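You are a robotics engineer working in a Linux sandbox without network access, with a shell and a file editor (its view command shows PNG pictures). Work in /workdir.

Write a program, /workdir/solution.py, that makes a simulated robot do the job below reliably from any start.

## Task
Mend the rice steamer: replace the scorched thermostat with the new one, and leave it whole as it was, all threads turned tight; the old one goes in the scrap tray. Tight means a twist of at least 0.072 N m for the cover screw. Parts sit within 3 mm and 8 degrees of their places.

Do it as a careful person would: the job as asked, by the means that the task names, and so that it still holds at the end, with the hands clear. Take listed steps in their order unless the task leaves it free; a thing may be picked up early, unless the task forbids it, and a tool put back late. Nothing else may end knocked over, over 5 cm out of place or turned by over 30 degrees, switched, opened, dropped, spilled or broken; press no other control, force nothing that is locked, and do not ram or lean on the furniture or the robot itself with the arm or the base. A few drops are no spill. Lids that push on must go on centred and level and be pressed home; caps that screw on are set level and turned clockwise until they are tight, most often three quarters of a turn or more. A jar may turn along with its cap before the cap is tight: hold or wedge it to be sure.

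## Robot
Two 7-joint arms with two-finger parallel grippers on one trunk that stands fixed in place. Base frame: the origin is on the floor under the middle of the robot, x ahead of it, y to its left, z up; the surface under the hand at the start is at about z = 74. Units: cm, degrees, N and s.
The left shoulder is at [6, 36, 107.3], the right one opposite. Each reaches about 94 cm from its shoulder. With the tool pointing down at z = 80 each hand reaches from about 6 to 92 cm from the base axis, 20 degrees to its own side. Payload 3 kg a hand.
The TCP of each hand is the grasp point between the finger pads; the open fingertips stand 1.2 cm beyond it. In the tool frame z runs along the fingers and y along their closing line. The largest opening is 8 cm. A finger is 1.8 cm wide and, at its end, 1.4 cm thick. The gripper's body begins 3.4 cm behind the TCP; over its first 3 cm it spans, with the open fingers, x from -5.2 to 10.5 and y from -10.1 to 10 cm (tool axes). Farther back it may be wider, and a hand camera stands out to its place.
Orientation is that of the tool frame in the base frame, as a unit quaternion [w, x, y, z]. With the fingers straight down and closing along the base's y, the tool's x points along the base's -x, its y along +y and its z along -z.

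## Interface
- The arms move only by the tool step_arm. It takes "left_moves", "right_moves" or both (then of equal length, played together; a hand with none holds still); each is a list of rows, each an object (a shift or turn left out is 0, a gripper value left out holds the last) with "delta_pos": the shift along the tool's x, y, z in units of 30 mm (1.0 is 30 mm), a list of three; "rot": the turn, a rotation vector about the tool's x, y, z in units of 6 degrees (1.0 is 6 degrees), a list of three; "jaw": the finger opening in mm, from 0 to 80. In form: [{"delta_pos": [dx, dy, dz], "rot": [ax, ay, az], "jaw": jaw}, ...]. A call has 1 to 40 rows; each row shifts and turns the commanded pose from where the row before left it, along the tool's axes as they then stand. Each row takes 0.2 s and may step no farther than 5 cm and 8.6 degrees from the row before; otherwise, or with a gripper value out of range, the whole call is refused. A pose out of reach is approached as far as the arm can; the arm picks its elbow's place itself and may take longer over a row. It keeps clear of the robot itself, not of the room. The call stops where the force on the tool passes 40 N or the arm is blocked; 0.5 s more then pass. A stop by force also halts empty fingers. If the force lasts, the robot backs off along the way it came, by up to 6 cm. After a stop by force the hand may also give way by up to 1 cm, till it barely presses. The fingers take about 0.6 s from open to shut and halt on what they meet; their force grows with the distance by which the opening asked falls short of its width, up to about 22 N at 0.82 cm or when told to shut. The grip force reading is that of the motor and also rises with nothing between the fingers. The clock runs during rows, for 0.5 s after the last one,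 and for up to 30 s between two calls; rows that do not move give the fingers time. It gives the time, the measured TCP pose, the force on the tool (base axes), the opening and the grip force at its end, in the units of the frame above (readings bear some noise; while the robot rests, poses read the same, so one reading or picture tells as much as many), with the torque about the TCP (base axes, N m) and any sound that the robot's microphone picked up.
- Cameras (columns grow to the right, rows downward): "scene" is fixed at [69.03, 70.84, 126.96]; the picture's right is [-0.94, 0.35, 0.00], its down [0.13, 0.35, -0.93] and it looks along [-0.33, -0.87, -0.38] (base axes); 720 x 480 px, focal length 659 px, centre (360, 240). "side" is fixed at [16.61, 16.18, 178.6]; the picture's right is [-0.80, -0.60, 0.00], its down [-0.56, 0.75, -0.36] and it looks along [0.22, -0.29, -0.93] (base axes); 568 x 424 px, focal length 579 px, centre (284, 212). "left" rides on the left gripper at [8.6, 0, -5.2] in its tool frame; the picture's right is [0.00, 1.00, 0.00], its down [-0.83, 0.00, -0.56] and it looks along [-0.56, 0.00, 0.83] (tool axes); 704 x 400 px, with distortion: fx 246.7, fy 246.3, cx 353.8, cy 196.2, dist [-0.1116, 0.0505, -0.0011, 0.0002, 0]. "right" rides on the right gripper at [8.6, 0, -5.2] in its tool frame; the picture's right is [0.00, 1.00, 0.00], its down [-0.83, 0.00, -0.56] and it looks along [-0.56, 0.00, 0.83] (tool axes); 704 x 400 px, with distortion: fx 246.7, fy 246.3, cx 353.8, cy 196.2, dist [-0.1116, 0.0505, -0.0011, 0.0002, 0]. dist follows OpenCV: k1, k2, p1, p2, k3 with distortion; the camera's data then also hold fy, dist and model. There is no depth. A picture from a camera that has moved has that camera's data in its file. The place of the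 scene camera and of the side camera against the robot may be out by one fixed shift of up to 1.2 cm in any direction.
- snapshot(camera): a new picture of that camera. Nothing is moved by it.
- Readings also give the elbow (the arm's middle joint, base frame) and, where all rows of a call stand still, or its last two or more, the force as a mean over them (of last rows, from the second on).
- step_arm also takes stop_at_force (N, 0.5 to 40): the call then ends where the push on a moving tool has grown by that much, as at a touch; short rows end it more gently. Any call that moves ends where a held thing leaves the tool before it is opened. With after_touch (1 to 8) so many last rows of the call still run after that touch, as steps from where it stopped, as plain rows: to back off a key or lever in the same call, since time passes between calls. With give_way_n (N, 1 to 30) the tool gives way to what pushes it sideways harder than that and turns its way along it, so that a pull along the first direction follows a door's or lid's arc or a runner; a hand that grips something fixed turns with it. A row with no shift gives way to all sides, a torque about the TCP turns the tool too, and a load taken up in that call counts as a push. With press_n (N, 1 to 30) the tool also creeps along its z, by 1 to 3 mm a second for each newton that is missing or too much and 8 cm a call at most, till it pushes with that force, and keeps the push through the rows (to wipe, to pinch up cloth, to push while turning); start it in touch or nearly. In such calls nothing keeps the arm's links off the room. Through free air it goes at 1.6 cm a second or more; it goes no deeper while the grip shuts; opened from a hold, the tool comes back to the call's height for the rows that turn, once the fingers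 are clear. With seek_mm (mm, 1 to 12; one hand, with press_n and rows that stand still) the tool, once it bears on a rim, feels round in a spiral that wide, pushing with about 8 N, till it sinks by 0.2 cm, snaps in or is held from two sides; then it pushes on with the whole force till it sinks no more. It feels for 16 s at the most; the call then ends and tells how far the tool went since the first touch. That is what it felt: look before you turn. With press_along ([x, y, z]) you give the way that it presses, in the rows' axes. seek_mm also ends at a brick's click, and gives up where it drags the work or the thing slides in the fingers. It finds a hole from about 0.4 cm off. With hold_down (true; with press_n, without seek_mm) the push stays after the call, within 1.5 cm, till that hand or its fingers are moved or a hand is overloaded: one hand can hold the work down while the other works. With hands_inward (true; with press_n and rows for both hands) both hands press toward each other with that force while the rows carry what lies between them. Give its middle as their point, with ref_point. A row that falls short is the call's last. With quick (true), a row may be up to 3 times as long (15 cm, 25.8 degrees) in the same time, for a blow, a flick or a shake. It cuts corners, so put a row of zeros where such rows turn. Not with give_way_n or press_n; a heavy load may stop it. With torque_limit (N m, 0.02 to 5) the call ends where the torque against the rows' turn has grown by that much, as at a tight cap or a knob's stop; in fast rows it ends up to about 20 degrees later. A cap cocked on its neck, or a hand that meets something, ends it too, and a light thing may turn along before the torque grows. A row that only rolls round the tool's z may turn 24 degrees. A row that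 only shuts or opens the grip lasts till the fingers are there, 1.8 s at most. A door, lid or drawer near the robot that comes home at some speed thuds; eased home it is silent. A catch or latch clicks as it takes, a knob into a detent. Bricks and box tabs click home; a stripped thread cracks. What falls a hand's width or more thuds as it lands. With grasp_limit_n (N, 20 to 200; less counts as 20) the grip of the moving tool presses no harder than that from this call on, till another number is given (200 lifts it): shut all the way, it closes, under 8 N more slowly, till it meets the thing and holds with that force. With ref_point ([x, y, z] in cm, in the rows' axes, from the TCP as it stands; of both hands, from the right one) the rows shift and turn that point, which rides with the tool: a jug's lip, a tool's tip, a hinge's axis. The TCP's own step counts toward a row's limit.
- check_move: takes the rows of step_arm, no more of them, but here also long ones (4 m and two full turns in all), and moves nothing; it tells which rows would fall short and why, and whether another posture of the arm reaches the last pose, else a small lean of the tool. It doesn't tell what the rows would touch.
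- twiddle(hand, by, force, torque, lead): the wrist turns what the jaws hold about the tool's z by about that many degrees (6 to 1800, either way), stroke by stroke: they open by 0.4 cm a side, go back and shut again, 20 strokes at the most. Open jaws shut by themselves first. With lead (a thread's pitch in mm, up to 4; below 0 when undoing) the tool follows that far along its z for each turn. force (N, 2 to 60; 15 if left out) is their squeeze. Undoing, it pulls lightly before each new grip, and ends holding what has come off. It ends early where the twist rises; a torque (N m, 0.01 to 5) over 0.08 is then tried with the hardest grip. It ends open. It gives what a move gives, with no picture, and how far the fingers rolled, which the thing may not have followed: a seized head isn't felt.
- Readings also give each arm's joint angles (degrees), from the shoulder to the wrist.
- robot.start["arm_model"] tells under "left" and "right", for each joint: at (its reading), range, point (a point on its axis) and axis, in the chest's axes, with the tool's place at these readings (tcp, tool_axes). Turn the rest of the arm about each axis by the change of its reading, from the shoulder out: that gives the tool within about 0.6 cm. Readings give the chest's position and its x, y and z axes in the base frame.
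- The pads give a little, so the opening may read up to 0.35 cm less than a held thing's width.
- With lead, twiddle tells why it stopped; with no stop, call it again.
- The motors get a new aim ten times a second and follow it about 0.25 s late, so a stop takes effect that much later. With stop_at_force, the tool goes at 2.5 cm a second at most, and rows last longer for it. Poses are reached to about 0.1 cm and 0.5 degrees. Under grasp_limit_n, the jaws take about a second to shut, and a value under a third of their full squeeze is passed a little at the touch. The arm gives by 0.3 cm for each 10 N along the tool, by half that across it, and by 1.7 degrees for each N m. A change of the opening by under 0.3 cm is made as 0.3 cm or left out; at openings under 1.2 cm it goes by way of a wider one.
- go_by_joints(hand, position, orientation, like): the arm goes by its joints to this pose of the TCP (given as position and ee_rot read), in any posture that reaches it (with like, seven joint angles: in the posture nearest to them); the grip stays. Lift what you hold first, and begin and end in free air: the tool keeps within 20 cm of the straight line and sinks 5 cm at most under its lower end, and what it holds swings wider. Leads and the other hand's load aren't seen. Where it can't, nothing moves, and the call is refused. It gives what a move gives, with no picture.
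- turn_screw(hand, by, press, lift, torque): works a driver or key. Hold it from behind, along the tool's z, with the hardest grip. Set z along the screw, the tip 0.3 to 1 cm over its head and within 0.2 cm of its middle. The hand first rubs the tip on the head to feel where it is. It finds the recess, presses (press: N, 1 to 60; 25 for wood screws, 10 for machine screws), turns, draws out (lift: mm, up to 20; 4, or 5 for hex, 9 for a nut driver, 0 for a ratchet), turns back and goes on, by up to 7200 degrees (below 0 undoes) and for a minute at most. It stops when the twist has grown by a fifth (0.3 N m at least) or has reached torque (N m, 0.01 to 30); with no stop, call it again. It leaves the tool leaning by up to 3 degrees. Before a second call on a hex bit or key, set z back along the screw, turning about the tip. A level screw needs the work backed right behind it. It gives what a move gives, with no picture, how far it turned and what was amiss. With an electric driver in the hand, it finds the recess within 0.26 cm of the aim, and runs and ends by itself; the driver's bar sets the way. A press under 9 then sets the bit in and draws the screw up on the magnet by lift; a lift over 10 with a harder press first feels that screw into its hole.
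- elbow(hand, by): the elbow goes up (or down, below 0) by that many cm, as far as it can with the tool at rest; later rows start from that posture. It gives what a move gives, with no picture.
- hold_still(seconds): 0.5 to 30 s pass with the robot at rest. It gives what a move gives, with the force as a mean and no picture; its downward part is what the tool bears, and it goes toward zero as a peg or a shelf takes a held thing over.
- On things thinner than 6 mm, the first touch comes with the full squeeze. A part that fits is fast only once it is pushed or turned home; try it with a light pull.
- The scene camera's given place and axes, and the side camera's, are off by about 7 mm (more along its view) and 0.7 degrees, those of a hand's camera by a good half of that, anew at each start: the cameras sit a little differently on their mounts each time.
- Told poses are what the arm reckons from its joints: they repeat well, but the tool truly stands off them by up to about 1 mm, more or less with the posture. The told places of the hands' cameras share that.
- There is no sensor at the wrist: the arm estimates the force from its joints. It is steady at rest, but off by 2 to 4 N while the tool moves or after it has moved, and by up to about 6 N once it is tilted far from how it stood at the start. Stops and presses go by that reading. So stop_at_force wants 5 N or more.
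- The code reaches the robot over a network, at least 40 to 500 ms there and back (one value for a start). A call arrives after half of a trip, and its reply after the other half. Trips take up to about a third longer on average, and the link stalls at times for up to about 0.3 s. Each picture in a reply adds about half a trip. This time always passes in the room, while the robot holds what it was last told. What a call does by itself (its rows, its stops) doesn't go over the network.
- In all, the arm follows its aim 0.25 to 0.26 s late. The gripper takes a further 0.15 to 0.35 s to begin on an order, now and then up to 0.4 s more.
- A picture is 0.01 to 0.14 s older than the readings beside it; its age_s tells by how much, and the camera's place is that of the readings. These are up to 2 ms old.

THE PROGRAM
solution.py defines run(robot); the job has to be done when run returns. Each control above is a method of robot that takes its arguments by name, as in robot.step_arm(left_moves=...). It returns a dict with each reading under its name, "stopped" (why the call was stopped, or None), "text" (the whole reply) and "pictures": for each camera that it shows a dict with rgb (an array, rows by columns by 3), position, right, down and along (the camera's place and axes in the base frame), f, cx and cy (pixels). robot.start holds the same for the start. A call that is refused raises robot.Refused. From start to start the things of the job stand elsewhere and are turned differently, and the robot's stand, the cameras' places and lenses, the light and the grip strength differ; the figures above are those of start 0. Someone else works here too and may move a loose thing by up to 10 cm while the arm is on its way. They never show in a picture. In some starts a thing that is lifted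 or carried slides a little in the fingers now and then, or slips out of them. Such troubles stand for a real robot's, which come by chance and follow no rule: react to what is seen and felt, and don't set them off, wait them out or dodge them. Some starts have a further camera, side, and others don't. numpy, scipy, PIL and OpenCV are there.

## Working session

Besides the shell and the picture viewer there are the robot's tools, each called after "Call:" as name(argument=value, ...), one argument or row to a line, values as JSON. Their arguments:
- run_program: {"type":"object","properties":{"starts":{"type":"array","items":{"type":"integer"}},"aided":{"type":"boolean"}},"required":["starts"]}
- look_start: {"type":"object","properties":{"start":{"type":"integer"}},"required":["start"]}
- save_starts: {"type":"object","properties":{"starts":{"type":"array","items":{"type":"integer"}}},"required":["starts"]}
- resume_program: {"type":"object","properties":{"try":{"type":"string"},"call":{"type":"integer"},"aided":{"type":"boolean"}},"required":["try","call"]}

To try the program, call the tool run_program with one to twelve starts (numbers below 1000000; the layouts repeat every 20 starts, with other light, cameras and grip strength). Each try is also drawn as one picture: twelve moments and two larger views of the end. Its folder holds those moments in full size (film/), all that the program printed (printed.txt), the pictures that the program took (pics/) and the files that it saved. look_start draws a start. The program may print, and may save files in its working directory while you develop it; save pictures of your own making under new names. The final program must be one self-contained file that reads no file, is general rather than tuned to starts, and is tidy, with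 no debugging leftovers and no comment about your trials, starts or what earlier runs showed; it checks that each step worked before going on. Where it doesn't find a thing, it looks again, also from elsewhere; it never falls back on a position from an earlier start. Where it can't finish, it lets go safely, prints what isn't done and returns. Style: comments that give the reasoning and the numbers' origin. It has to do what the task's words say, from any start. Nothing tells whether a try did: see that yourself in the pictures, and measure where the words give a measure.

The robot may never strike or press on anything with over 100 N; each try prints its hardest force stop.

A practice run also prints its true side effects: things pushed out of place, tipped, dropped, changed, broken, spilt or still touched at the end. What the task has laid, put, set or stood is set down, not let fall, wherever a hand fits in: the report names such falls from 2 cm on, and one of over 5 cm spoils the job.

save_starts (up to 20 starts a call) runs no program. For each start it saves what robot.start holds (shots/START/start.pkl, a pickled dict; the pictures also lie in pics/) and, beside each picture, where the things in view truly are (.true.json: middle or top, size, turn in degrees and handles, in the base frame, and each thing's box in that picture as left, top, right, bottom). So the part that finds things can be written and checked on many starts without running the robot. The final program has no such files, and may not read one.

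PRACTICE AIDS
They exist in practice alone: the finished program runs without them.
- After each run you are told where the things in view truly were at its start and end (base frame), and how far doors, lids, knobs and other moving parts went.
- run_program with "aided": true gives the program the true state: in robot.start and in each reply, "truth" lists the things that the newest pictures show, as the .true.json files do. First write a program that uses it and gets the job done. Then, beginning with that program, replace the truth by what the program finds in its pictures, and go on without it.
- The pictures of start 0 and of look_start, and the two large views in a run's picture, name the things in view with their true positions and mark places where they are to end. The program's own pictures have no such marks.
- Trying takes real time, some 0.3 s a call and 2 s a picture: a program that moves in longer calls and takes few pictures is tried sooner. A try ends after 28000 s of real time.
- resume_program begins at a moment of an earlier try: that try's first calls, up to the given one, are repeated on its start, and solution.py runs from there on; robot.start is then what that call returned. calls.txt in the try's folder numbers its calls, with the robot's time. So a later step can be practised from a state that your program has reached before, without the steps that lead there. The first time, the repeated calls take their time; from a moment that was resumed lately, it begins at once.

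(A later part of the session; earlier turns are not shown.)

```bash
cd /workdir && cat src/things.py src/arm.py
```

```text
# ---------------------------------------------------------------- the things
# Sizes were taken off pictures. Each thing has its own axes, with z up as it rests.
def rounded(half_x, half_y, corner, heights):
    return np.vstack([drum(corner, heights, x * (half_x - corner), y * (half_y - corner), 16)
                      for x in (-1, 1) for y in (-1, 1)])


def barrel(stations, radii, squareness=2.0):
    """A body along x whose cross-section is a circle, or a rounded square."""
    a = np.arange(32) * np.pi / 16
    section = np.column_stack([np.cos(a), np.sin(a)])
    section /= norm(section, squareness, axis=1, keepdims=True)
    return np.vstack([np.column_stack([np.full(32, x), r * section]) for x, r in zip(stations, radii)])


# Open steamer: origin in the middle of its rim, the lever's pivot post toward -x. The pieces are
# the rim, the heating plate, the screw posts with their holes, and the guide pins.
RIM = 14.6
SCREWS = np.array([[0.0, 7.6, 0.0], [0.0, -7.6, 0.0]])
STEAMER = [Piece(drum(8.78, 0.0, sides=96), DARK),
           Piece(drum(9.22, 0.0, sides=96), -DARK, False, 0.3),
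           Piece(drum(6.62, -4.1, sides=96), -DARK, False, 0.3),
           *(Piece(drum(0.65, 0.0, x, y), -DARK, False, 3.0) for x, y, _ in SCREWS),
           *(Piece(drum(0.22, 0.0, x, y), DARK, False, 2.0) for x, y, _ in SCREWS),
           *(Piece(drum(0.5, -0.05, -s, s), -DARK, False, 2.0) for s in (5.4, -5.4))]

# Cover: origin in the middle of its top face. Disc, knob, vent slots and feet.
KNOB = 1.5
COVER = [Piece(drum(9.2, (0.0, -0.3), sides=96), DARK),
         Piece(drum(2.05, (0.0, KNOB)), UNSEEN, True),
         *(Piece(block((3.0, 4.9), (0.0,), (0.0,)) @ turn("z", a), STREAK) for a in range(0, 360, 15)),
         *(Piece(drum((0.8, 0.78), (0.0, 1.32), s * x, s * y), DARK, True, 0.5)
           for x, y in ((-7.2, 2.02), (-6.22, -4.2)) for s in (1, -1))]

# Lever: origin in the middle of its underside, the hole for the thermostat's stem toward +x.
LEVER = [Piece(rounded(4.71, 0.9, 0.4, (0.0, 0.23)), YELLOW),
         Piece(block((-2.25, 1.4), (-0.27, 0.27), (0.2, 1.2)), UNSEEN, True),
         *(Piece(drum(0.26, 0.1, x), -YELLOW, False, 2.0) for x in (-3.68, 3.3))]

# Thermostats and spring: origin in the middle of the underside. The new thermostat mirrors what
# is round it, but for its flat top, which is greyer than wood, and its green collar.
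STEM = Piece(drum(0.28, (2.2, 3.9)), UNSEEN, True)
NEW = [Piece(drum(1.9, 1.8), -1.3 * YELLOW, False, 0.5), Piece(drum(0.97, (1.8, 2.1)), LEAF, True), STEM]
OLD = [Piece(drum(1.9, (0.8, 1.8)), DARK), Piece(drum(0.97, (1.8, 2.1)), GREEN, True, 0.5), STEM]
SPRING = [Piece(drum(1.15, (0.05, 1.15)), STEEL)]

# The old thermostat on its side, its stem toward +x.
TOPPLED = moved([Piece(drum(1.9, (0.0, 1.8)), RUST, True), Piece(drum(0.28, (2.3, 3.9)), RUST, True, 2.0)],
                pose((-0.9, 0, 1.9), turn("y", 90)))

# Driver: origin at the tip, which points along +x. Butt, grip, collar, shaft and blackened tip.
DRIVER = [Piece(barrel((-9.49, -9.29, -9.01, -8.56), (0.4, 1.09, 1.47, 1.6), 2.65), YELLOW, True),
          Piece(barrel((-8.56, -7.3, -6.34, -5.4), (1.6, 1.62, 1.54, 1.25), 2.65), DARK, True),
          Piece(barrel((-5.4, -4.48, -4.35), (1.25, 1.3, 1.23), 2.65), YELLOW, True),
          Piece(barrel((-4.35, -1.52), (0.27, 0.27)), UNSEEN, True),
          Piece(barrel((-1.52, -0.38, 0.0), (0.27, 0.27, 0.08)), DARK, True, 2.0)]

# The scrap tray, and the two battens that keep the cover's captive screws off the board.
TRAY = [Piece(rounded(6.5, 5.5, 1.2, (0.0, 2.8)), -GREEN)]
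BATTENS = [Piece(block((-5.5, 5.5), (y - 0.45, y + 0.45), (0.0, 0.9)), 2 * DARK) for y in (-5.5, 5.5)]

# The leaflet stands on the green table, 1.2 cm under the board's top, and leans back. This is its lowest strip.
SHEET = pose(-1.2 * UP, turn("y", 27))
LEAFLET = [Piece(carry(SHEET, block((0.0,), (-21.0, 21.0), (0.0, 7.0))), -GREEN - DARK)]

# The tops of what a hand must keep clear of: the steamer's body, switch panel and handles, and
# the tray's walls.
BULK = [drum(9.3, 1.8), block((-11.4, -8.0), (-3.6, 3.6), (0.0,)), block((-2.8, 2.8), (-11.3, 11.3), (-9.0,))]
WALLS = [block(s * np.array(xs), s * np.array(ys), (2.8,)) for s in (1, -1)
         for xs, ys in (((6.1, 6.5), (-5.5, 5.5)), ((-6.5, 6.5), (5.1, 5.5)))]

# A grip: the tool's pose in the thing's axes, the steps in which it may be turned about the
# thing's z, the opening on the way in, the thing's width, and the opening to ask for.
# Fingertips reach 1.2 cm past the TCP; the heights keep them just off what lies below.
Grip = namedtuple("Grip", "tool step jaw width ask", defaults=(0.0,))
ROUND = 15
BY_KNOB = Grip(pose((0, 0, 1.4), DOWN), ROUND, 5.6, 3.93)
BY_RIB = Grip(pose((-0.2, 0, 1.55), DOWN), 180, 1.6, 0.53)
BY_COILS = Grip(pose((0, 0, 1.37), DOWN), ROUND, 4.2, 2.36, 1.9)
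BY_RIB_ENDS = Grip(pose((-0.42, 0, 1.55), down(90)), 180, 5.0, 3.62)
BY_BODY = Grip(pose((0, 0, 2.38), DOWN), ROUND, 4.8, 3.68)
BY_FOOT = Grip(pose((0, 0, 1.8), DOWN), ROUND, 4.8, 3.68)
BY_FLANKS = Grip(pose((0, 0, 2.3), DOWN), 180, 5.2, 3.68)
BY_SHAFT = Grip(pose((-1.85, 0, 0.44), turn("x", 180)), 360, 2.6, 0.53)
BY_HANDLE = Grip(pose((-7.4, 0, 0), turn("x", -90) @ turn("y", 90)), 360, 5.0, 3.1)


def leaning(grip, angle):
    """The grip with the hand leant toward its camera. At 30 degrees the camera just clears the
    board, and the hand's back is 3 cm farther from a wall. The fingertips' corners keep their height."""
    tips = (1.2 - 0.9 * np.sin(np.radians(angle))) * UP
    return grip._replace(tool=grip.tool @ pose(tips, turn("y", -angle)) @ pose(-1.2 * UP))


LEVER_GRIPS = [leaning(grip, angle) for angle in (0, 10, 20, 30) for grip in (BY_RIB, BY_RIB_ENDS)]
SPRING_GRIPS = [leaning(BY_COILS, angle) for angle in (0, 10, 20, 30)]
THERMOSTAT_GRIPS = [BY_BODY] + [leaning(BY_FOOT, angle) for angle in (10, 20, 30)]


class Thing:
    """Something on the board, and the pose T in which it was last seen.

    period: the turn after which it looks the same. sure: the share of its outline that must lie
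    on edges for it to count as found. grips: its usual grip, then those for tight places.
    rest: how it lies on the board. seat: its pose in the steamer."""

    def __init__(self, name, shape, period, sure, grips=(), rest=pose(), seat=None):
        self.name, self.shape, self.period, self.sure = name, shape, period, sure
        self.grips, self.rest, self.seat = grips, rest, seat
        self.T = None

    @property
    def p(self):
        return self.T[:3, 3]

    @property
    def cloud(self):
        return np.vstack([piece.cloud for piece in self.shape])


# ---------------------------------------------------------------- moving
SAFE = 22.0  # TCP height at which fingers and small loads pass over the steamer
HIGH = 27.0  # the same with the driver hanging from the hand
STILL = [{}, {}]  # the arm follows 0.25 s late and creeps a little longer


class Arm:
    def __init__(self, robot, side):
        self.robot, self.side, self.reply = robot, side, robot.start
        model = robot.start["arm_model"][side]
        self.wrist_range = np.array(model["range"][6], float) + [12, -12]
        self.wrist_sense = np.sign(np.dot(model["axis"][6], model["tool_axes"][2]))
        self.shoulder = np.array(model["point"][0][:2])
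        self.floor = 75.2  # the table at about 74 and the board on it; a touch refines this
        self.seat = inv(self.T) @ self.lens_pose(robot.start["pictures"][side])
        self.mount = np.zeros(6)
        self.load = self.hold = self.held_by = None  # the held thing, its pose in the tool, the grip

    def read(self, name):
        return np.array(self.reply[f"{self.side}_{name}"], float)

    @property
    def T(self):
        R = Rotation.from_quat(np.roll(self.read("ee_rot"), -1)).as_matrix()
        return pose(self.read("position") - self.floor * UP, R)

    @property
    def p(self):
        return self.T[:3, 3]

    @property
    def yaw(self):
        return heading(-self.T[:3, 0])

    @property
    def gap(self):
        return float(self.read("opening"))

    @property
    def prised(self):
        """The load has twisted between the pads and holds them apart."""
        return self.gap > self.held_by.width + 0.25

    def lens_pose(self, picture):
        axes = np.column_stack([picture[k] for k in ("right", "down", "along")])
        return pose(picture["position"] - self.floor * UP, axes)

    def look(self):
        picture = self.robot.snapshot(camera=self.side)["pictures"][self.side]
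        return View(picture, self.lens_pose(picture) @ inv(self.seat), self.seat, self.mount, self.gap)

    def roll_room(self, target=None):
        """How far the wrist can roll about the tool's z, here or over a target: (least, most)."""
        room = np.sort((self.wrist_range - self.read("joint angles")[6]) * self.wrist_sense)
        if target is not None:
            room -= heading(target[:2] - self.shoulder) - heading(self.p[:2] - self.shoulder)
        return room.tolist()

    @staticmethod
    def roll_rows(angle, pace=22.0):
        n = int(abs(angle) / pace) + 1
        return [{"rot": [0, 0, angle / n / 6]} for _ in range(n)]

    @staticmethod
    def line_rows(A, B, pace=4.0):
        shift, spin = B[:3, 3] - A[:3, 3], rotvec(A[:3, :3].T @ B[:3, :3])
        n = int(max(norm(shift) / pace, norm(spin) / 8.0)) + 1
        return [{"delta_pos": (shift @ A[:3, :3] @ rotmat(spin * k / n) / n / 3).tolist(),
                 "rot": (spin / n / 6).tolist()} for k in range(n)]

    def play(self, rows, **options):
        """Runs the rows, and returns why they were stopped, if they were."""
        for i in range(0, len(rows), 40):
            self.reply = self.robot.step_arm(**{self.side + "_moves": rows[i:i + 40]}, **options)
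            if self.load and self.gap < self.held_by.width - 0.3:
                raise Mishap(f"the {self.unload().name} slipped out of the fingers")
            if self.reply["stopped"]:
                break
        return self.reply["stopped"]

    def go(self, rows, goal, **options):
        stopped = self.play(rows + STILL, **options)
        if stopped and "blocked" in stopped:
            self.unwind()
        if stopped or not near(self.T, goal, 0.8, 4.0):
            raise Halted(f"the {self.side} hand was stopped on its way")

    def move(self, goal, pace=4.0, **options):
        self.go(self.line_rows(self.T, goal, pace), goal, **options)

    def settle(self, goal, tries=2):
        """Takes out the millimetre by which a move misses its end."""
        for _ in range(tries):
            if not near(self.T, goal, 0.04, 0.35):
                self.move(goal)

    def travel(self, goal, jaw=None, height=SAFE):
        """Up, round by the way for which the wrist has room, across and down."""
        start, end = self.T, goal[:3, 3]
        rel = start[:3, :3].T @ goal[:3, :3]
        roll = heading([rel[0, 0] + rel[1, 1], rel[1, 0] - rel[0, 1]])
        least, most = self.roll_room(end)
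        roll = min((roll, roll - 360, roll + 360), key=lambda r: max(least - r, r - most, 0) + abs(r) / 1e3)
        far = abs(roll) >= 20 or norm((end - self.p)[:2]) > 2.0
        height = height if far else max(self.p[2], end[2])
        top, over = (raised(T, max(height - T[2, 3], 0)) for T in (start, goal))
        rows = self.line_rows(start, top)
        if jaw is not None:
            rows[0]["jaw"] = 10.0 * jaw
        if far:
            self.go(rows + self.roll_rows(roll), top @ pose(R=turn("z", roll)))
            self.unwind()
            self.move(over)
            if lean(goal[:3, 2]) < 30.0:  # leaning further, it is close to the other hand
                self.unwind()
        else:
            self.go(rows + self.line_rows(top, over), over)
        if abs(self.p[2] - end[2]) > 0.2:
            self.move(goal)

    def unwind(self):
        """Moves and rolls wind the first and third joints, which nearly share an axis, against
        each other, till the elbow swings out to a wall. This undoes it with the tool at rest."""
        _, tilt, swing = self.read("joint angles")[:3]
        if abs(tilt * np.sin(np.radians(swing))) > 8.0:  # the upper arm's lean to the side
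            self.reply = self.robot.elbow(hand=self.side, by=30.0)
        joints = self.read("joint angles")
        if abs(joints[2]) > 30.0:
            joints[:3] = joints[0] + joints[2], joints[1] * np.cos(np.radians(joints[2])), 0.0
            with suppress(self.robot.Refused):
                self.reply = self.robot.go_by_joints(hand=self.side, position=self.read("position").tolist(),
                                                     orientation=self.read("ee_rot").tolist(), like=joints.tolist())

    def park(self):
        """Out to the arm's own side, so far ahead that the upper arm stands upright: there are
        walls close behind the elbows and to the right of them."""
        goal = pose((55, 44 if self.side == "left" else -31, 28), down(self.yaw))
        if not near(self.T, goal, 2.0, 5.0):
            self.travel(goal, height=HIGH)

    def touch(self, goal, pace=0.2):
        """Creeps toward the goal. True if it met something on the way. The force reading can
        stop a move in free air, so a touch must come twice in the same place."""
        for _ in range(6):
            before = self.p
            if not self.play(self.line_rows(self.T, goal, pace) + STILL, stop_at_force=5.0):
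                return False
            if norm(self.p - before) < 0.15:
                break
        return True

    def jaws(self, width):
        self.play([{"jaw": 10.0 * width}, {}])

    def close(self, grip):
        """A thing that sits in a recess cannot yield to the fingers: they meet it softly, and the
        hand then follows them sideways. (Openings under 1.2 cm cannot be crept up on.)"""
        before = self.T
        if grip.width > 1.2:
            self.jaws(grip.width + 0.1)
        self.jaws(grip.ask)
        self.play([{"delta_pos": [0, carry(inv(before), self.p)[1] / 3, 0]}])

    def grasp(self, thing, grip, goal):
        """Goes in along the fingers to the goal, and takes hold."""
        start = self.T
        try:
            self.move(goal @ pose(-2.5 * UP), stop_at_force=12.0)
            self.settle(goal @ pose(-2.5 * UP), 1)
            self.move(goal, 0.5, stop_at_force=8.0)
            self.settle(goal, 1)
            self.close(grip)
            if abs(self.gap - grip.width) > 0.25:
                raise Mishap(f"the fingers did not close on the {thing.name}")
        except Mishap:
            self.jaws(grip.jaw)
            self.move(start, 2.0)
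            raise
        # The pads centre the thing between them; along the other axes any miss stays.
        miss = carry(inv(self.T), goal[:3, 3]) * [1, 0, 1]
        self.load, self.hold, self.held_by = thing, pose(miss) @ inv(goal) @ thing.T, grip

    def unload(self):
        thing, self.load = self.load, None
        thing.T = self.T @ self.hold
        return thing

    def release(self, back):
        """Opens and draws back along the fingers."""
        self.unload()
        self.jaws(self.held_by.jaw)
        self.move(self.T @ pose(-back * UP), 2.0)
```

```bash
cd /workdir && sed -n 1,380p src/job.py
```

```text
# ---------------------------------------------------------------- the job
HOVER = 5.5  # from this far above a grip the camera sees the whole thing, past the fingers
SLANT = turn("y", 25) @ DOWN  # with the hand like this its camera looks almost straight down
LEVEL = (1, 1, 0, 0, 0, 5)  # how a thing on a known level may differ from where it was expected
SLIP = (0.4, 0.1, 0.4, 1, 8, 2)  # how a thing may shift between the pads: mostly along them

# The driver changes hands above the steamer, slanted so that both wrists lean to their own side.
MEETING = pose((45, 0, 31), turn("x", 45) @ down(90)) @ inv(BY_SHAFT.tool)

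# Corners of the gripper's body, and of the motor and the camera before and behind it, in the tool frame.
HAND = np.vstack([block((-2.1, 2.1), np.linspace(-10.1, 10.1, 9), (-3.4, -9.0)),
                  block((-5.3, 7.3, 11.0), (-2.2, 0.0, 2.2), (-4.2,))])

# Shifts and turns of the tool with which a part feels for its seat. The fits leave about 1 mm of
# play, and the part's place in the fingers is least certain along the tool's x.
FEELERS = [nudge(np.array([x, y, 0, 0, 0, yaw])) for x, y, yaw in (
    (0, 0, 0), (0.14, 0, 0), (-0.14, 0, 0), (0, 0.14, 0), (0, -0.14, 0), (0.28, 0, 0), (-0.28, 0, 0),
    (0, 0, 0.8), (0, 0, -0.8))]


# The height over the cover at which the driver's tip sits in a screw that is home, or free.
HOME, FREE = 0.08, 0.52


class Screw:
    """One of the cover's captive screws, and what the driver has felt of it."""

    def __init__(self, place):
        self.place, self.level, self.strokes = place, HOME, 0
        self.shift = np.zeros(3)  # from where its cross is seen to where it was found

    @property
    def press(self):
        return 8.0 if self.level < 0.35 else 6.0  # once free, it wobbles


def persist(step, *args):
    """Every step starts from what the hands hold and see, so it can simply be begun again."""
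    for _ in range(5):
        try:
            return step(*args)
        except Mishap as mishap:
            print(f"Trying again: {mishap}.")
    return step(*args)


class Job:
    def __init__(self, robot):
        self.left, self.right = Arm(robot, "left"), Arm(robot, "right")
        self.steamer = Thing("steamer", STEAMER, 180, 0.48)
        self.cover = Thing("cover", COVER, 180, 0.45, [BY_KNOB], pose(1.3 * UP), pose(0.3 * UP))
        self.lever = Thing("lever", LEVER, 360, 0.55, LEVER_GRIPS, seat=pose((-3.3, 0, -1.6)))
        self.spring = Thing("spring", SPRING, ROUND, 0.82, SPRING_GRIPS, seat=pose(-2.8 * UP))
        self.old = Thing("old thermostat", OLD, ROUND, 0.4, THERMOSTAT_GRIPS, pose(0.4 * UP), pose(-4.6 * UP))
        self.upright = self.old
        self.toppled = Thing("old thermostat", TOPPLED, 360, 0.5, [BY_FLANKS], pose(0.4 * UP), pose(-4.4 * UP))
        self.new = Thing("new thermostat", NEW, ROUND, 0.55, THERMOSTAT_GRIPS, seat=pose(-4.6 * UP))
        self.driver = Thing("screwdriver", DRIVER, 360, 0.5, [BY_SHAFT], pose(0.75 * UP, turn("y", 7)))
        self.tray = Thing("scrap tray", TRAY, 180, 0.45)
        self.battens = Thing("cover rest", BATTENS, 180, 0.65)
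        self.leaflet = Thing("leaflet", LEAFLET, 60, 0.45)  # it faces the robot, within 30 degrees
        self.screws = [Screw(place) for place in SCREWS]
        self.site = None  # the spot on the board under the steamer's middle
        self.driver_place = None  # where the driver was taken from

    # ------------------------------------------------------------ finding things
    def looks(self, thing):
        """In the steamer, the new thermostat's top is as grey as what is round it."""
        return NEW[1:] if thing is self.new and self.inside(thing) else thing.shape

    def spot(self, arm, thing, radius):
        """One picture: is the thing where it was last seen, or within the radius of there?"""
        if thing is self.spring and self.inside(thing):  # hard to make out there, but the stem holds it
            seen = self.spot(arm, self.steamer, radius)
            thing.T = self.steamer.T @ thing.seat
            return seen
        view, shape = arm.look(), self.looks(thing)
        if arm.load:
            view.hide(arm.load.shape, view.tool @ arm.hold)
        give = np.multiply(LEVEL, [1, 1, 1, 1, 1, thing.period != ROUND])
        if thing is self.cover:
            give = (1, 1, 0.7, 3, 3, 5)  # it may lie half off its rest
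        T, support = refit(view, shape, thing.T, give, thing.sure)
        if support < 0.85:
            # With pins in its holes the lever looks the same either way round.
            half = 90 if thing is self.lever and self.inside(thing) else thing.period // 2
            yaws = [0] if thing.period == ROUND else range(-half, half, 5)
            guesses = search(view, shape, thing.T, radius, yaws, 24 if thing is self.spring else 6)  # it is faint
            other, better = max((fit([view], shape, guess, give)[:2] for guess in guesses), key=lambda result: result[1])
            if better > support + 0.05:
                T, support = other, better
        if support >= thing.sure:
            thing.T = T
        return support >= thing.sure

    def find(self, arm, thing, radius=13.0):
        """Looks from where the hand is and then, if need be, from other places."""
        if self.spot(arm, thing, radius):
            return
        for shift in ((6, 0), (9, -9), (9, 9), (15, 0), (-6, 0)):
            with suppress(Halted):  # at the end of the arm's reach, a place near by does as well
                arm.travel(pose(at(thing.p[:2] + shift, 28), SLANT), height=HIGH)
            if self.spot(arm, thing, radius + 5):
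                return
        raise Trouble(f"the {thing.name} cannot be found")

    def hover(self, arm, thing, plan):
        """Goes over plan(), a tool pose that depends on where the thing is, until a look from
        there agrees. Things may have been moved while the hand was on its way."""
        self.make_way(arm)
        for _ in range(4):
            over = raised(plan(), HOVER)
            arm.travel(over)
            self.find(arm, thing)
            if near(over, raised(plan(), HOVER), 1.0, 20.0):
                if not near(arm.T, over, 1.0, 20.0):
                    arm.travel(over)
                return plan()
        raise Mishap(f"the {thing.name} is not seen twice in the same place")

    def inside(self, thing):
        return thing.seat is not None and self.steamer.T is not None and norm((thing.p - self.steamer.p)[:2]) < 9.0

    def resting(self, thing):
        """The thing's pose once it has come to rest below where it was last seen."""
        base = pose((RIM + thing.seat[2, 3]) * UP) if self.inside(thing) else thing.rest
        return pose(at(thing.p, 0), turn("z", heading(thing.T[:3, 0]))) @ base

    def fallen(self, thing):
        """It left the fingers in mid-air, and may have gone anywhere."""
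        return thing.p[2] > self.resting(thing)[2, 3] + 3.0

    # ------------------------------------------------------------ finding room
    def make_way(self, arm):
        (self.left if arm is self.right else self.right).park()

    def room(self, points, but, tray):
        """The least distance from the points to anything that stands on the board, but one.
        Fingers need only miss the tray's walls; a load must miss all of it."""
        clouds = [carry(self.steamer.T, cloud) for cloud in BULK] + [carry(self.tray.T, cloud) for cloud in tray]
        clouds += [carry(thing.T, thing.cloud) for thing in (self.cover, self.lever, self.old, self.new, self.driver)
                   if thing is not but and thing.T is not None and thing.p[2] < 5.0]
        behind, aside, _ = carry(inv(self.leaflet.T @ SHEET), points).T
        gaps = [np.maximum(-behind - 0.4, np.abs(aside) - 28.0).min()]  # its ends are seen only roughly
        for cloud in clouds:
            hull, top = cv2.convexHull(cloud[:, :2].astype(np.float32)), cloud[:, 2].max()
            gaps += [max(-cv2.pointPolygonTest(hull, (x, y), True), z - top) for x, y, z in points]
        return min(gaps)

    def leeway(self, T, thing, grip):
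        """The room round a hand at T whose fingers are open for this grip."""
        tips = block((-0.9, 0.0, 0.9), np.outer((-1, 1), grip.jaw / 2 + np.linspace(0, 1.5, 4)).ravel(), (1.2,))
        return self.room(carry(T, np.vstack([HAND, tips])), thing, WALLS)

    def roomiest(self, goals, thing, grip=None):
        """Of these tool poses, the least turned one that leaves the hand 1.5 cm all round."""
        grip = grip or thing.grips[0]
        return max(goals, key=lambda T: min(self.leeway(T, thing, grip), 1.5) - abs(heading(-T[:3, 0])) / 200)

    def choose_grip(self, thing):
        """The thing's first grip that leaves the hand 0.7 cm, or else the one that leaves it most,
        and the tool's pose in it."""
        tight = []
        for grip in thing.grips:
            goal = self.roomiest([T @ grip.tool for T in spins(thing.T, grip.step)], thing, grip)
            leeway = self.leeway(goal, thing, grip)
            if self.inside(thing) or leeway > 0.7:
                return grip, goal
            tight.append((leeway, grip, goal))
        leeway, grip, goal = max(tight, key=lambda choice: choice[0])
        if leeway < -0.5:  # the sizes are rounded up by about that much
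            raise Trouble(f"there is no room for a hand at the {thing.name}")
        return grip, goal

    def free_spot(self, arm):
        """The tool pose that puts the load on the emptiest part of the arm's half of the board.
        The board reaches 36 cm to either side, but there are pegs in its left corner."""
        thing = arm.load

        def merit(T):
            room = min(self.room(carry(T, thing.cloud[::6]), thing, [self.tray.cloud]),
                       self.leeway(T @ inv(arm.hold), thing, arm.held_by),
                       self.leeway(T @ thing.grips[0].tool, thing, thing.grips[0]), 3.0)
            x, y, _ = T[:3, 3] - self.site
            return room + abs(y) / 10 - abs(x) / 100

        ys = range(16, 27, 2) if arm is self.left else range(-32, -15, 2)
        spots = [pose(self.site + (x, y, 0)) @ thing.rest for x in range(-11, 8, 2) for y in ys]
        return max(spots, key=merit) @ inv(arm.hold)

    # ------------------------------------------------------------ taking and putting
    def pick(self, arm, thing):
        if arm.load is thing:
            arm.play(STILL)  # only a fresh reading shows that it is still held
            return
        self.make_way(arm)
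        arm.jaws(thing.grips[0].jaw)
        fallen, thing.T = self.fallen(thing), self.resting(thing)
        if fallen:
            self.find(arm, thing, 20.0)
        self.hover(arm, thing, lambda: self.choose_grip(thing)[1])
        grip, goal = self.choose_grip(thing)
        if grip is thing.grips[0]:
            self.lift(arm, thing, grip, goal)
        else:
            arm.jaws(grip.jaw)
            self.lift(arm, thing, grip, goal)
            self.set_aside(arm)
            raise Mishap(f"the {thing.name} first had to be moved into the open")

    def lift(self, arm, thing, grip, goal):
        """Grips the thing and eases it up. A cover that is still screwed on would lift the steamer."""
        arm.grasp(thing, grip, goal)
        start, force = arm.T, min(arm.read("wrist_force")[2], 1.0)  # more is the fingertips resting
        arm.play(arm.line_rows(start, raised(start, 0.8), 0.3) + STILL)
        # Two rough gauges of the pull: the arm's own estimate, and its sag of 0.03 cm a newton.
        pull = (force - arm.read("wrist_force")[2] + (start[2, 3] + 0.8 - arm.p[2]) / 0.03) / 2
        if thing is self.cover and pull > 4.5:
            arm.move(start, 0.3)
            arm.release(HOVER)
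            raise Stuck("the cover does not come free")
        arm.move(raised(start, 3.0), 1.0)

    def set_down(self, arm, goal):
        """Lowers the load by touch, from 2.5 cm up: one that has swung in the fingers hangs low."""
        self.make_way(arm)
        arm.travel(raised(goal, 2.5))
        for _ in range(3):
            if not arm.touch(raised(goal, -1.5)):
                raise Mishap(f"there is nothing under the {arm.load.name}")
            if arm.p[2] < goal[2, 3] + 0.4:
                break
        thing = arm.load
        arm.release(HOVER)
        thing.T = self.resting(thing)

    def set_aside(self, arm):
        """Puts the load down on the board, from where it can be gripped afresh."""
        if arm.load is self.cover:
            goal = self.roomiest([T @ self.cover.rest @ inv(arm.hold) for T in spins(self.battens.T, 180)], self.cover)
        elif arm.load is self.driver:
            goal = self.driver_place @ inv(arm.hold)
        else:
            goal = self.free_spot(arm)
        self.set_down(arm, goal)

    def check_hold(self, arm, doubt):
        """Looks how the load sits in the fingers. Changes under `doubt` are the fit's own noise."""
        view, thing = arm.look(), arm.load
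        T, support = refit(view, moved(thing.shape, arm.hold), view.tool, SLIP)
        hold = inv(view.tool) @ T @ arm.hold
        if support < 0.45 or lean(hold[:3, 2]) > 5.0:
            self.set_aside(arm)
            raise Mishap(f"the {thing.name} has swung in the fingers")
        if np.abs(carry(hold, thing.cloud) - carry(arm.hold, thing.cloud)).max() > doubt:
            arm.hold = hold

    def seat_goal(self, thing, hold):
        return self.roomiest([T @ inv(hold) for T in spins(self.steamer.T @ thing.seat, thing.period)], thing)

    def feel_in(self, arm):
        """Lowers the load into its seat. On a pin or a rim it stands 0.7 cm high or more; it goes
        slowly, because each hard touch there would tilt it in the fingers."""
        seat = self.seat_goal(arm.load, arm.hold)
        arm.move(raised(seat, 2.5))
        for feeler in FEELERS:
            goal = seat @ feeler
            arm.move(raised(goal, 1.3), 0.5)
            arm.settle(raised(goal, 1.3))
            if arm.touch(raised(goal, -0.5), 0.08) and arm.p[2] < goal[2, 3] + 0.35:
                return True
        return False

    def seat(self, arm):
        thing = arm.load
        if not self.feel_in(arm):
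            self.set_aside(arm)
            raise Mishap(f"the {thing.name} does not go into its seat")
        arm.release(HOVER)
        view, placed = arm.look(), self.resting(thing)
        thing.T, support, _ = fit([view], self.looks(thing), placed, (0.3, 0.3, 0, 0, 0, 2))
        if support < thing.sure or not near(thing.T, placed, 0.35, 4.0):
            raise Mishap(f"the {thing.name} has not stayed in its seat")

    # ------------------------------------------------------------ the driver
    def hand_over(self, giver, taker, grip):
        """The driver lies flat but must be held from behind, so it goes by way of both hands."""
        giver.travel(MEETING @ inv(giver.hold), height=HIGH)
        taker.travel(MEETING @ grip.tool @ pose(-7.5 * UP), grip.jaw, HIGH)
        T, support = refit(taker.look(), moved(DRIVER, giver.hold), giver.T, SLIP)
        if support < 0.5:
            taker.park()
            if giver is self.right:
                self.set_aside(giver)
            raise Mishap("the screwdriver is not seen in the other hand")
        self.driver.T = T @ giver.hold
        taker.grasp(self.driver, grip, self.driver.T @ grip.tool)
        giver.release(8.0)
        giver.park()

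    def fetch_driver(self):
        if self.left.load is self.driver:
            return
        self.pick(self.right, self.driver)
        if self.driver_place is None:
            self.driver_place = self.driver.T
        self.hand_over(self.right, self.left, BY_HANDLE)

    def return_driver(self):
        if self.left.load is self.driver:
            self.hand_over(self.left, self.right, BY_SHAFT)
        self.pick(self.right, self.driver)
        self.set_aside(self.right)
        self.find(self.right, self.driver)
        if not near(self.driver.T, self.driver_place, 2.0, 15.0):
            raise Mishap("the screwdriver has rolled off its place")
        self.driver_place = None

    def over_screw(self, point, tip, height):
        """The upright tool pose that sets the tip this high over a point of the cover."""
        return raised(pose(carry(self.cover.T, point), down(self.left.yaw)) @ pose(-tip), height)

    def gauge_driver(self, place):
        """Measures the driver in the left hand. Its black tip shows only against the light
        board, and how far it sticks out is felt on the cover, next to the screw."""
        left = self.left
        left.travel(pose(self.site + (-3, 14, HIGH), DOWN), height=HIGH)
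        view = left.look()
        T, support = refit(view, moved(DRIVER, left.hold), view.tool, (0.4, 0.1, 0.4, 1, 8, 0))
        left.hold = inv(view.tool) @ T @ left.hold
        if support < 0.5 or lean(left.hold[:3, 0]) > 6.0 or left.prised:
            self.return_driver()
            raise Mishap("the screwdriver sits askew in the fingers")
        self.find(left, self.cover)
        self.cover.T = self.resting(self.cover)
        left.travel(self.over_screw(0.8 * place, left.hold[:3, 3], 1.5), height=HIGH)
        if not left.touch(raised(left.T, -2.5)):
            raise Mishap("the screwdriver's tip did not meet the cover")
        left.hold[2, 3] = left.p[2] - self.cover.p[2]
        left.hold = inv(view.tool) @ fit([view], DRIVER, view.tool @ left.hold, (0, 0.3, 0.3, 0, 3, 3))[0]
        left.move(self.over_screw(0.8 * place, left.hold[:3, 3], 1.3))
        left.move(self.over_screw(place, left.hold[:3, 3], 1.3))

    def set_tip(self, screw, shift):
        """Presses the tip on the screw, aiming by one picture of both the driver and the cover:
        the one settles in the fingers and the other creeps with the steamer. Returns the tip."""
        left, view = self.left, self.left.look()
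        T, held, _ = fit([view], DRIVER, view.tool @ left.hold, (0, 0.1, 0.1, 0, 1, 1), 5.0)
        view.hide(DRIVER, T)
        cover, seen = refit(view, COVER, self.cover.T, LEVEL)
        if min(held, seen) < 0.4 or left.prised:
            left.move(raised(left.T, 2.0))
            raise Mishap("the screwdriver or the cover has shifted")
        self.cover.T, tip = cover, carry(inv(view.tool), T[:3, 3])
        goal = self.over_screw(screw.place + shift, tip, screw.level + 0.55)
        left.move(goal)
        left.settle(goal, 1)
        left.play([{}] * 5, press_n=screw.press)
        return tip

    def level(self, screw, tip):
        """The pressed tip's height over the cover."""
        level = carry(self.left.T, tip)[2] - self.cover.p[2]
        if level < 0.05 and screw.level > 0.25:
            self.left.move(raised(self.left.T, 2.0))
            raise Mishap("the tip has slid off the screw")
        return level

    def enter(self, screw):
        """Finds the mouth of the cross, where the tip stands 0.1 cm over its level. The mouth is
        0.2 cm in radius and the aim may be out by as much. A tip that misses stands on the head,
        0.3 cm over its level, and is tried again all round."""
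        for shift in (screw.shift, *drum(0.2, 0.0, sides=6)[[0, 3, 1, 4, 2, 5]]):
            tip = self.set_tip(screw, shift)
            if self.level(screw, tip) < screw.level + 0.2:
                screw.shift = (screw.shift + shift) / 2
                return tip
            self.left.move(raised(self.left.T, 0.7))
```

```bash
cd /workdir && sed -n 381,900p src/job.py
```

```text
        return self.set_tip(screw, screw.shift)

    def stroke(self, screw, sense, limit):
        """Three quarters of a turn; sense 1 tightens. The wrist winds back by whole quarters, so
        that the tip meets the cross in step, and the first quarter is slow, to let it drop in.
        The driver can swing between the pads, so the hand first moves over till it is upright.
        Returns the tip, and whether the twist passed the limit."""
        left = self.left
        back = 90.0 * ((abs(left.roll_room()[sense < 0]) + 5.0) // 90.0)
        left.play(left.roll_rows(-sense * back) + STILL)
        tip = self.enter(screw)
        rest = min(abs(left.roll_room()[sense > 0]), 273.0) - 90.0
        rows = [{"delta_pos": [tip[0] / 6, 0, 0]}] * 2
        rows += left.roll_rows(sense * 90.0, 9.1) + left.roll_rows(sense * rest, 17.0)
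        tip[0] = 0.0
        stopped = left.play(rows, press_n=screw.press, torque_limit=limit, ref_point=tip.tolist())
        # A stroke lifts the head by 0.06 cm; much more means that the tip has ridden out.
        screw.level = min(self.level(screw, tip), screw.level + 0.1)
        return tip, stopped

    def draw_out(self, sense):
        """Eases the tip off the flanks, where it would cling, and lifts it by 1 cm."""
        self.left.play(self.left.roll_rows(-sense * 3.0) + [{}, {"delta_pos": [0, 0, -1 / 3]}])

    def begin_screw(self, screw, sense):
        self.fetch_driver()
        self.gauge_driver(screw.place)
        screw.shift = np.zeros(3)
        self.left.play(self.left.roll_rows(self.left.roll_room()[sense < 0]))

    def undo(self, screw, strokes=9):
        """The thread is under six turns long, or eight strokes; the ninth is to spare. A screw
        that binds at the thread's very start is not forced, but run in a little and out again."""
        self.begin_screw(screw, -1)
        for _ in range(15):
            _, stopped = self.stroke(screw, -1, 0.45)
            self.draw_out(-1)
            risen = screw.level > FREE - 0.14
            if not stopped:
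                screw.strokes += 1
            elif risen:
                self.stroke(screw, 1, 0.35)
                self.draw_out(1)
                screw.strokes = min(screw.strokes - 1, strokes - 2)
            if risen and screw.strokes >= strokes:
                break

    def twist(self, **pressing):
        """The twist reading after a small step clockwise."""
        self.left.play(self.left.roll_rows(6.0) + STILL, **pressing)
        return self.left.read("torque")[2]

    def feels_tight(self, tip):
        """Turns on in small steps till the twist reads 0.4 N m, and draws out. That is short of
        the 0.7 at which the steamer turns along. The reading strays by up to 0.35 with the
        posture, so the last steps are repeated in the air: the difference must be twice 0.072."""
        left, gap, twists = self.left, self.left.gap, [0.0] * 3
        for _ in range(15):
            twists = twists[1:] + [self.twist(press_n=8.0, ref_point=tip.tolist())]
            # A weak grip gives first: the square handle then begins to prise the fingers open.
            yielded, risen = left.gap > gap + 0.08, np.mean(twists) > 0.4
            if yielded or risen or left.roll_room()[1] < 0:
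                break
        self.draw_out(1)
        if yielded or not risen:
            return yielded
        left.play(left.roll_rows(-15.0))
        return np.mean(twists) - np.mean([self.twist() for _ in range(3)]) > 2 * 0.072

    def tighten(self, screw):
        self.begin_screw(screw, 1)
        for _ in range(16):
            tip, stopped = self.stroke(screw, 1, 0.35)
            if not stopped:
                self.draw_out(1)
            elif self.feels_tight(tip):
                if screw.level < HOME + 0.17:
                    return
                self.undo(screw, screw.strokes + 3)
                raise Mishap("a screw binds before it is home")
        raise Mishap("a screw does not come tight")

    # ------------------------------------------------------------ the steps
    def find_steamer(self):
        self.left.park()
        self.right.travel(pose((43, -6, 35), SLANT), height=HIGH)
        self.cover.T = pose((52, 5, RIM + 0.3))  # the search starts in the middle of the hands' reach
        self.find(self.right, self.cover, 25.0)
        self.steamer.T = self.cover.T @ inv(self.cover.seat)

    def calibrate(self, arm):
        """Feels the height of the cover's knob, then finds how the hand's camera truly sits: only
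        the right mount makes views of the cover from all sides agree."""
        self.make_way(arm)
        arm.jaws(0.0)
        self.cover.T = self.resting(self.cover)
        knob = RIM + 0.3 + KNOB + 1.1  # the fingertips reach 1.2 past the TCP, and give a little
        goal = self.hover(arm, self.cover, lambda: pose(at(self.cover.p, knob), DOWN))
        if not arm.touch(raised(goal, -3.0)):
            raise Mishap("the fingers did not meet the cover's knob")
        arm.floor += arm.p[2] - knob
        sign, views = 1 if arm is self.right else -1, []
        for yaw, z, aside in ((0, 22, 0), (0, 28, -9), (90, 28, 8), (90, 22, 0), (180, 22, 0), (180, 28, 9)):
            arm.travel(pose(at(self.cover.p, z), down(sign * yaw)) @ pose((0, sign * aside, 0)), 8.0)
            views.append(arm.look())
        T = self.resting(self.cover)
        for reach in (40.0, 25.0, 12.0):  # a mount 1 cm out puts opposite views 40 px apart
            T = fit(views, COVER[:1], T, (1, 1, 0, 0, 0, 0), reach, [0.5] * 6)[0]
        T, support, mount = fit(views, COVER, T, (1, 1, 0, 0, 0, 3), 4.0, [0.5] * 6)
        arm.travel(pose(at(self.cover.p, HIGH), DOWN))
        if support < 0.6:
            raise Mishap("the views of the cover do not agree")
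        self.cover.T, self.steamer.T, arm.mount = T, T @ inv(self.cover.seat), mount

    def survey(self, arm, *things):
        """Finds the things on the arm's own half of the board."""
        self.site = at(self.steamer.p, 0)
        half = self.site + (-3, 20 if arm is self.left else -20, 0)
        arm.travel(pose(half + (6, 0, 28), SLANT))
        for thing in things:
            thing.T = pose(half) @ thing.rest
            self.find(arm, thing, 20.0)

    def find_leaflet(self):
        """Unless it is seen farther off, the hands keep clear of all that is behind the board."""
        self.leaflet.T, nearest = (pose(self.site + (x, -26, 0)) for x in (20, 16))
        if not self.spot(self.right, self.leaflet, 12.0) or self.leaflet.p[0] < nearest[0, 3]:
            self.leaflet.T = nearest

    def take_off_cover(self):
        try:
            self.pick(self.left, self.cover)
        except Stuck:
            for screw in self.screws:
                persist(self.undo, screw, screw.strokes + 3)
            persist(self.return_driver)
            raise
        if self.cover.p[2] > RIM:
            self.steamer.T = self.resting(self.cover) @ inv(self.cover.seat)
        self.set_aside(self.left)
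        self.find(self.left, self.cover)
        for thing in (self.lever, self.spring, self.old):
            thing.T = self.steamer.T @ thing.seat

    def take_out_lever(self):
        self.pick(self.right, self.lever)
        self.set_aside(self.right)
        self.find(self.right, self.lever)

    def take_out_spring(self):
        """The left hand keeps the spring while the right one swaps the thermostats."""
        self.pick(self.left, self.spring)
        self.left.park()

    def scrap_old(self):
        right, old = self.right, self.old
        if self.fallen(old):  # if it has landed on its side, it goes into the tray like that
            self.upright.T, self.toppled.T = old.T, self.resting(old)
            right.travel(pose(at(old.p[:2] + (6, 0), 28), SLANT))
            old = self.old = self.toppled if self.spot(right, self.toppled, 20.0) else self.upright
        self.pick(right, old)
        goal = self.hover(right, self.tray, lambda: self.roomiest(
            [T @ inv(right.hold) for T in spins(self.tray.T @ old.rest, ROUND)], old))
        self.set_down(right, goal)
        self.find(right, old)
        self.find(right, self.tray)
        if norm((old.p - self.tray.p)[:2]) > 4.6:  # on the tray's wall it would be 5.1 or more
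            raise Mishap("the old thermostat is not in the tray")

    def put_in(self, thing):
        right = self.right
        self.pick(right, thing)
        self.hover(right, self.steamer, lambda: self.seat_goal(thing, right.hold))
        if thing is self.lever:
            self.check_hold(right, 0.3)
        self.seat(right)

    def put_back_spring(self):
        left, spring = self.left, self.spring
        self.pick(left, spring)
        self.hover(left, self.steamer, lambda: self.seat_goal(spring, left.hold))
        self.feel_in(left)
        left.release(3.0)
        # A second pinch, across the first, centres it round the collar and shows that it stands.
        spring.T = self.steamer.T @ spring.seat
        goal = spring.T @ pose(R=turn("z", -90)) @ BY_COILS.tool
        left.travel(raised(goal, HOVER))
        left.grasp(spring, BY_COILS, goal)
        left.release(HOVER)

    def put_back_cover(self):
        """The cover hides the steamer from the hand that carries it, so that is measured first."""
        left, cover = self.left, self.cover
        if left.load is not cover:
            self.hover(left, self.steamer, lambda: self.steamer.T @ cover.seat @ BY_KNOB.tool)
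            self.pick(left, cover)
        left.travel(raised(self.seat_goal(cover, left.hold), HOVER))
        self.check_hold(left, 0.0)
        self.seat(left)
        for screw in self.screws:
            screw.level = FREE

    def clear_hands(self):
        """Puts down whatever is still held, and takes both hands away."""
        for arm in (self.left, self.right):
            try:
                if arm.load is self.driver:
                    self.return_driver()
                elif arm.load:
                    self.set_aside(arm)
                arm.park()
            except (Trouble, arm.robot.Refused) as trouble:
                print(f"The {arm.side} hand is not clear: {trouble}.")


def run(robot):
    job = Job(robot)
    steps = [("find the steamer", job.find_steamer),
             ("gauge the left camera", job.calibrate, job.left),
             ("find the cover's rest", job.survey, job.left, job.battens),
             ("gauge the right camera", job.calibrate, job.right),
             ("find the tool and the parts", job.survey, job.right, job.driver, job.tray, job.new),
             ("find the leaflet", job.find_leaflet),
             ("undo the first screw", job.undo, job.screws[0]),
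             ("undo the second screw", job.undo, job.screws[1]),
             ("lay the screwdriver down", job.return_driver),
             ("take off the cover", job.take_off_cover),
             ("take out the lever", job.take_out_lever),
             ("take out the spring", job.take_out_spring),
             ("put the old thermostat in the tray", job.scrap_old),
             ("seat the new thermostat", job.put_in, job.new),
             ("put back the spring", job.put_back_spring),
             ("put back the lever", job.put_in, job.lever),
             ("put back the cover", job.put_back_cover),
             ("tighten the first screw", job.tighten, job.screws[0]),
             ("tighten the second screw", job.tighten, job.screws[1]),
             ("put back the screwdriver", job.return_driver)]
    try:
        while steps:
            persist(*steps[0][1:])
            steps.pop(0)
        print("The steamer is mended.")
    except (Trouble, robot.Refused) as trouble:
        print(f"Stopped: {trouble}. Not done: {'; '.join(step[0] for step in steps)}.")
    job.clear_hands()
```

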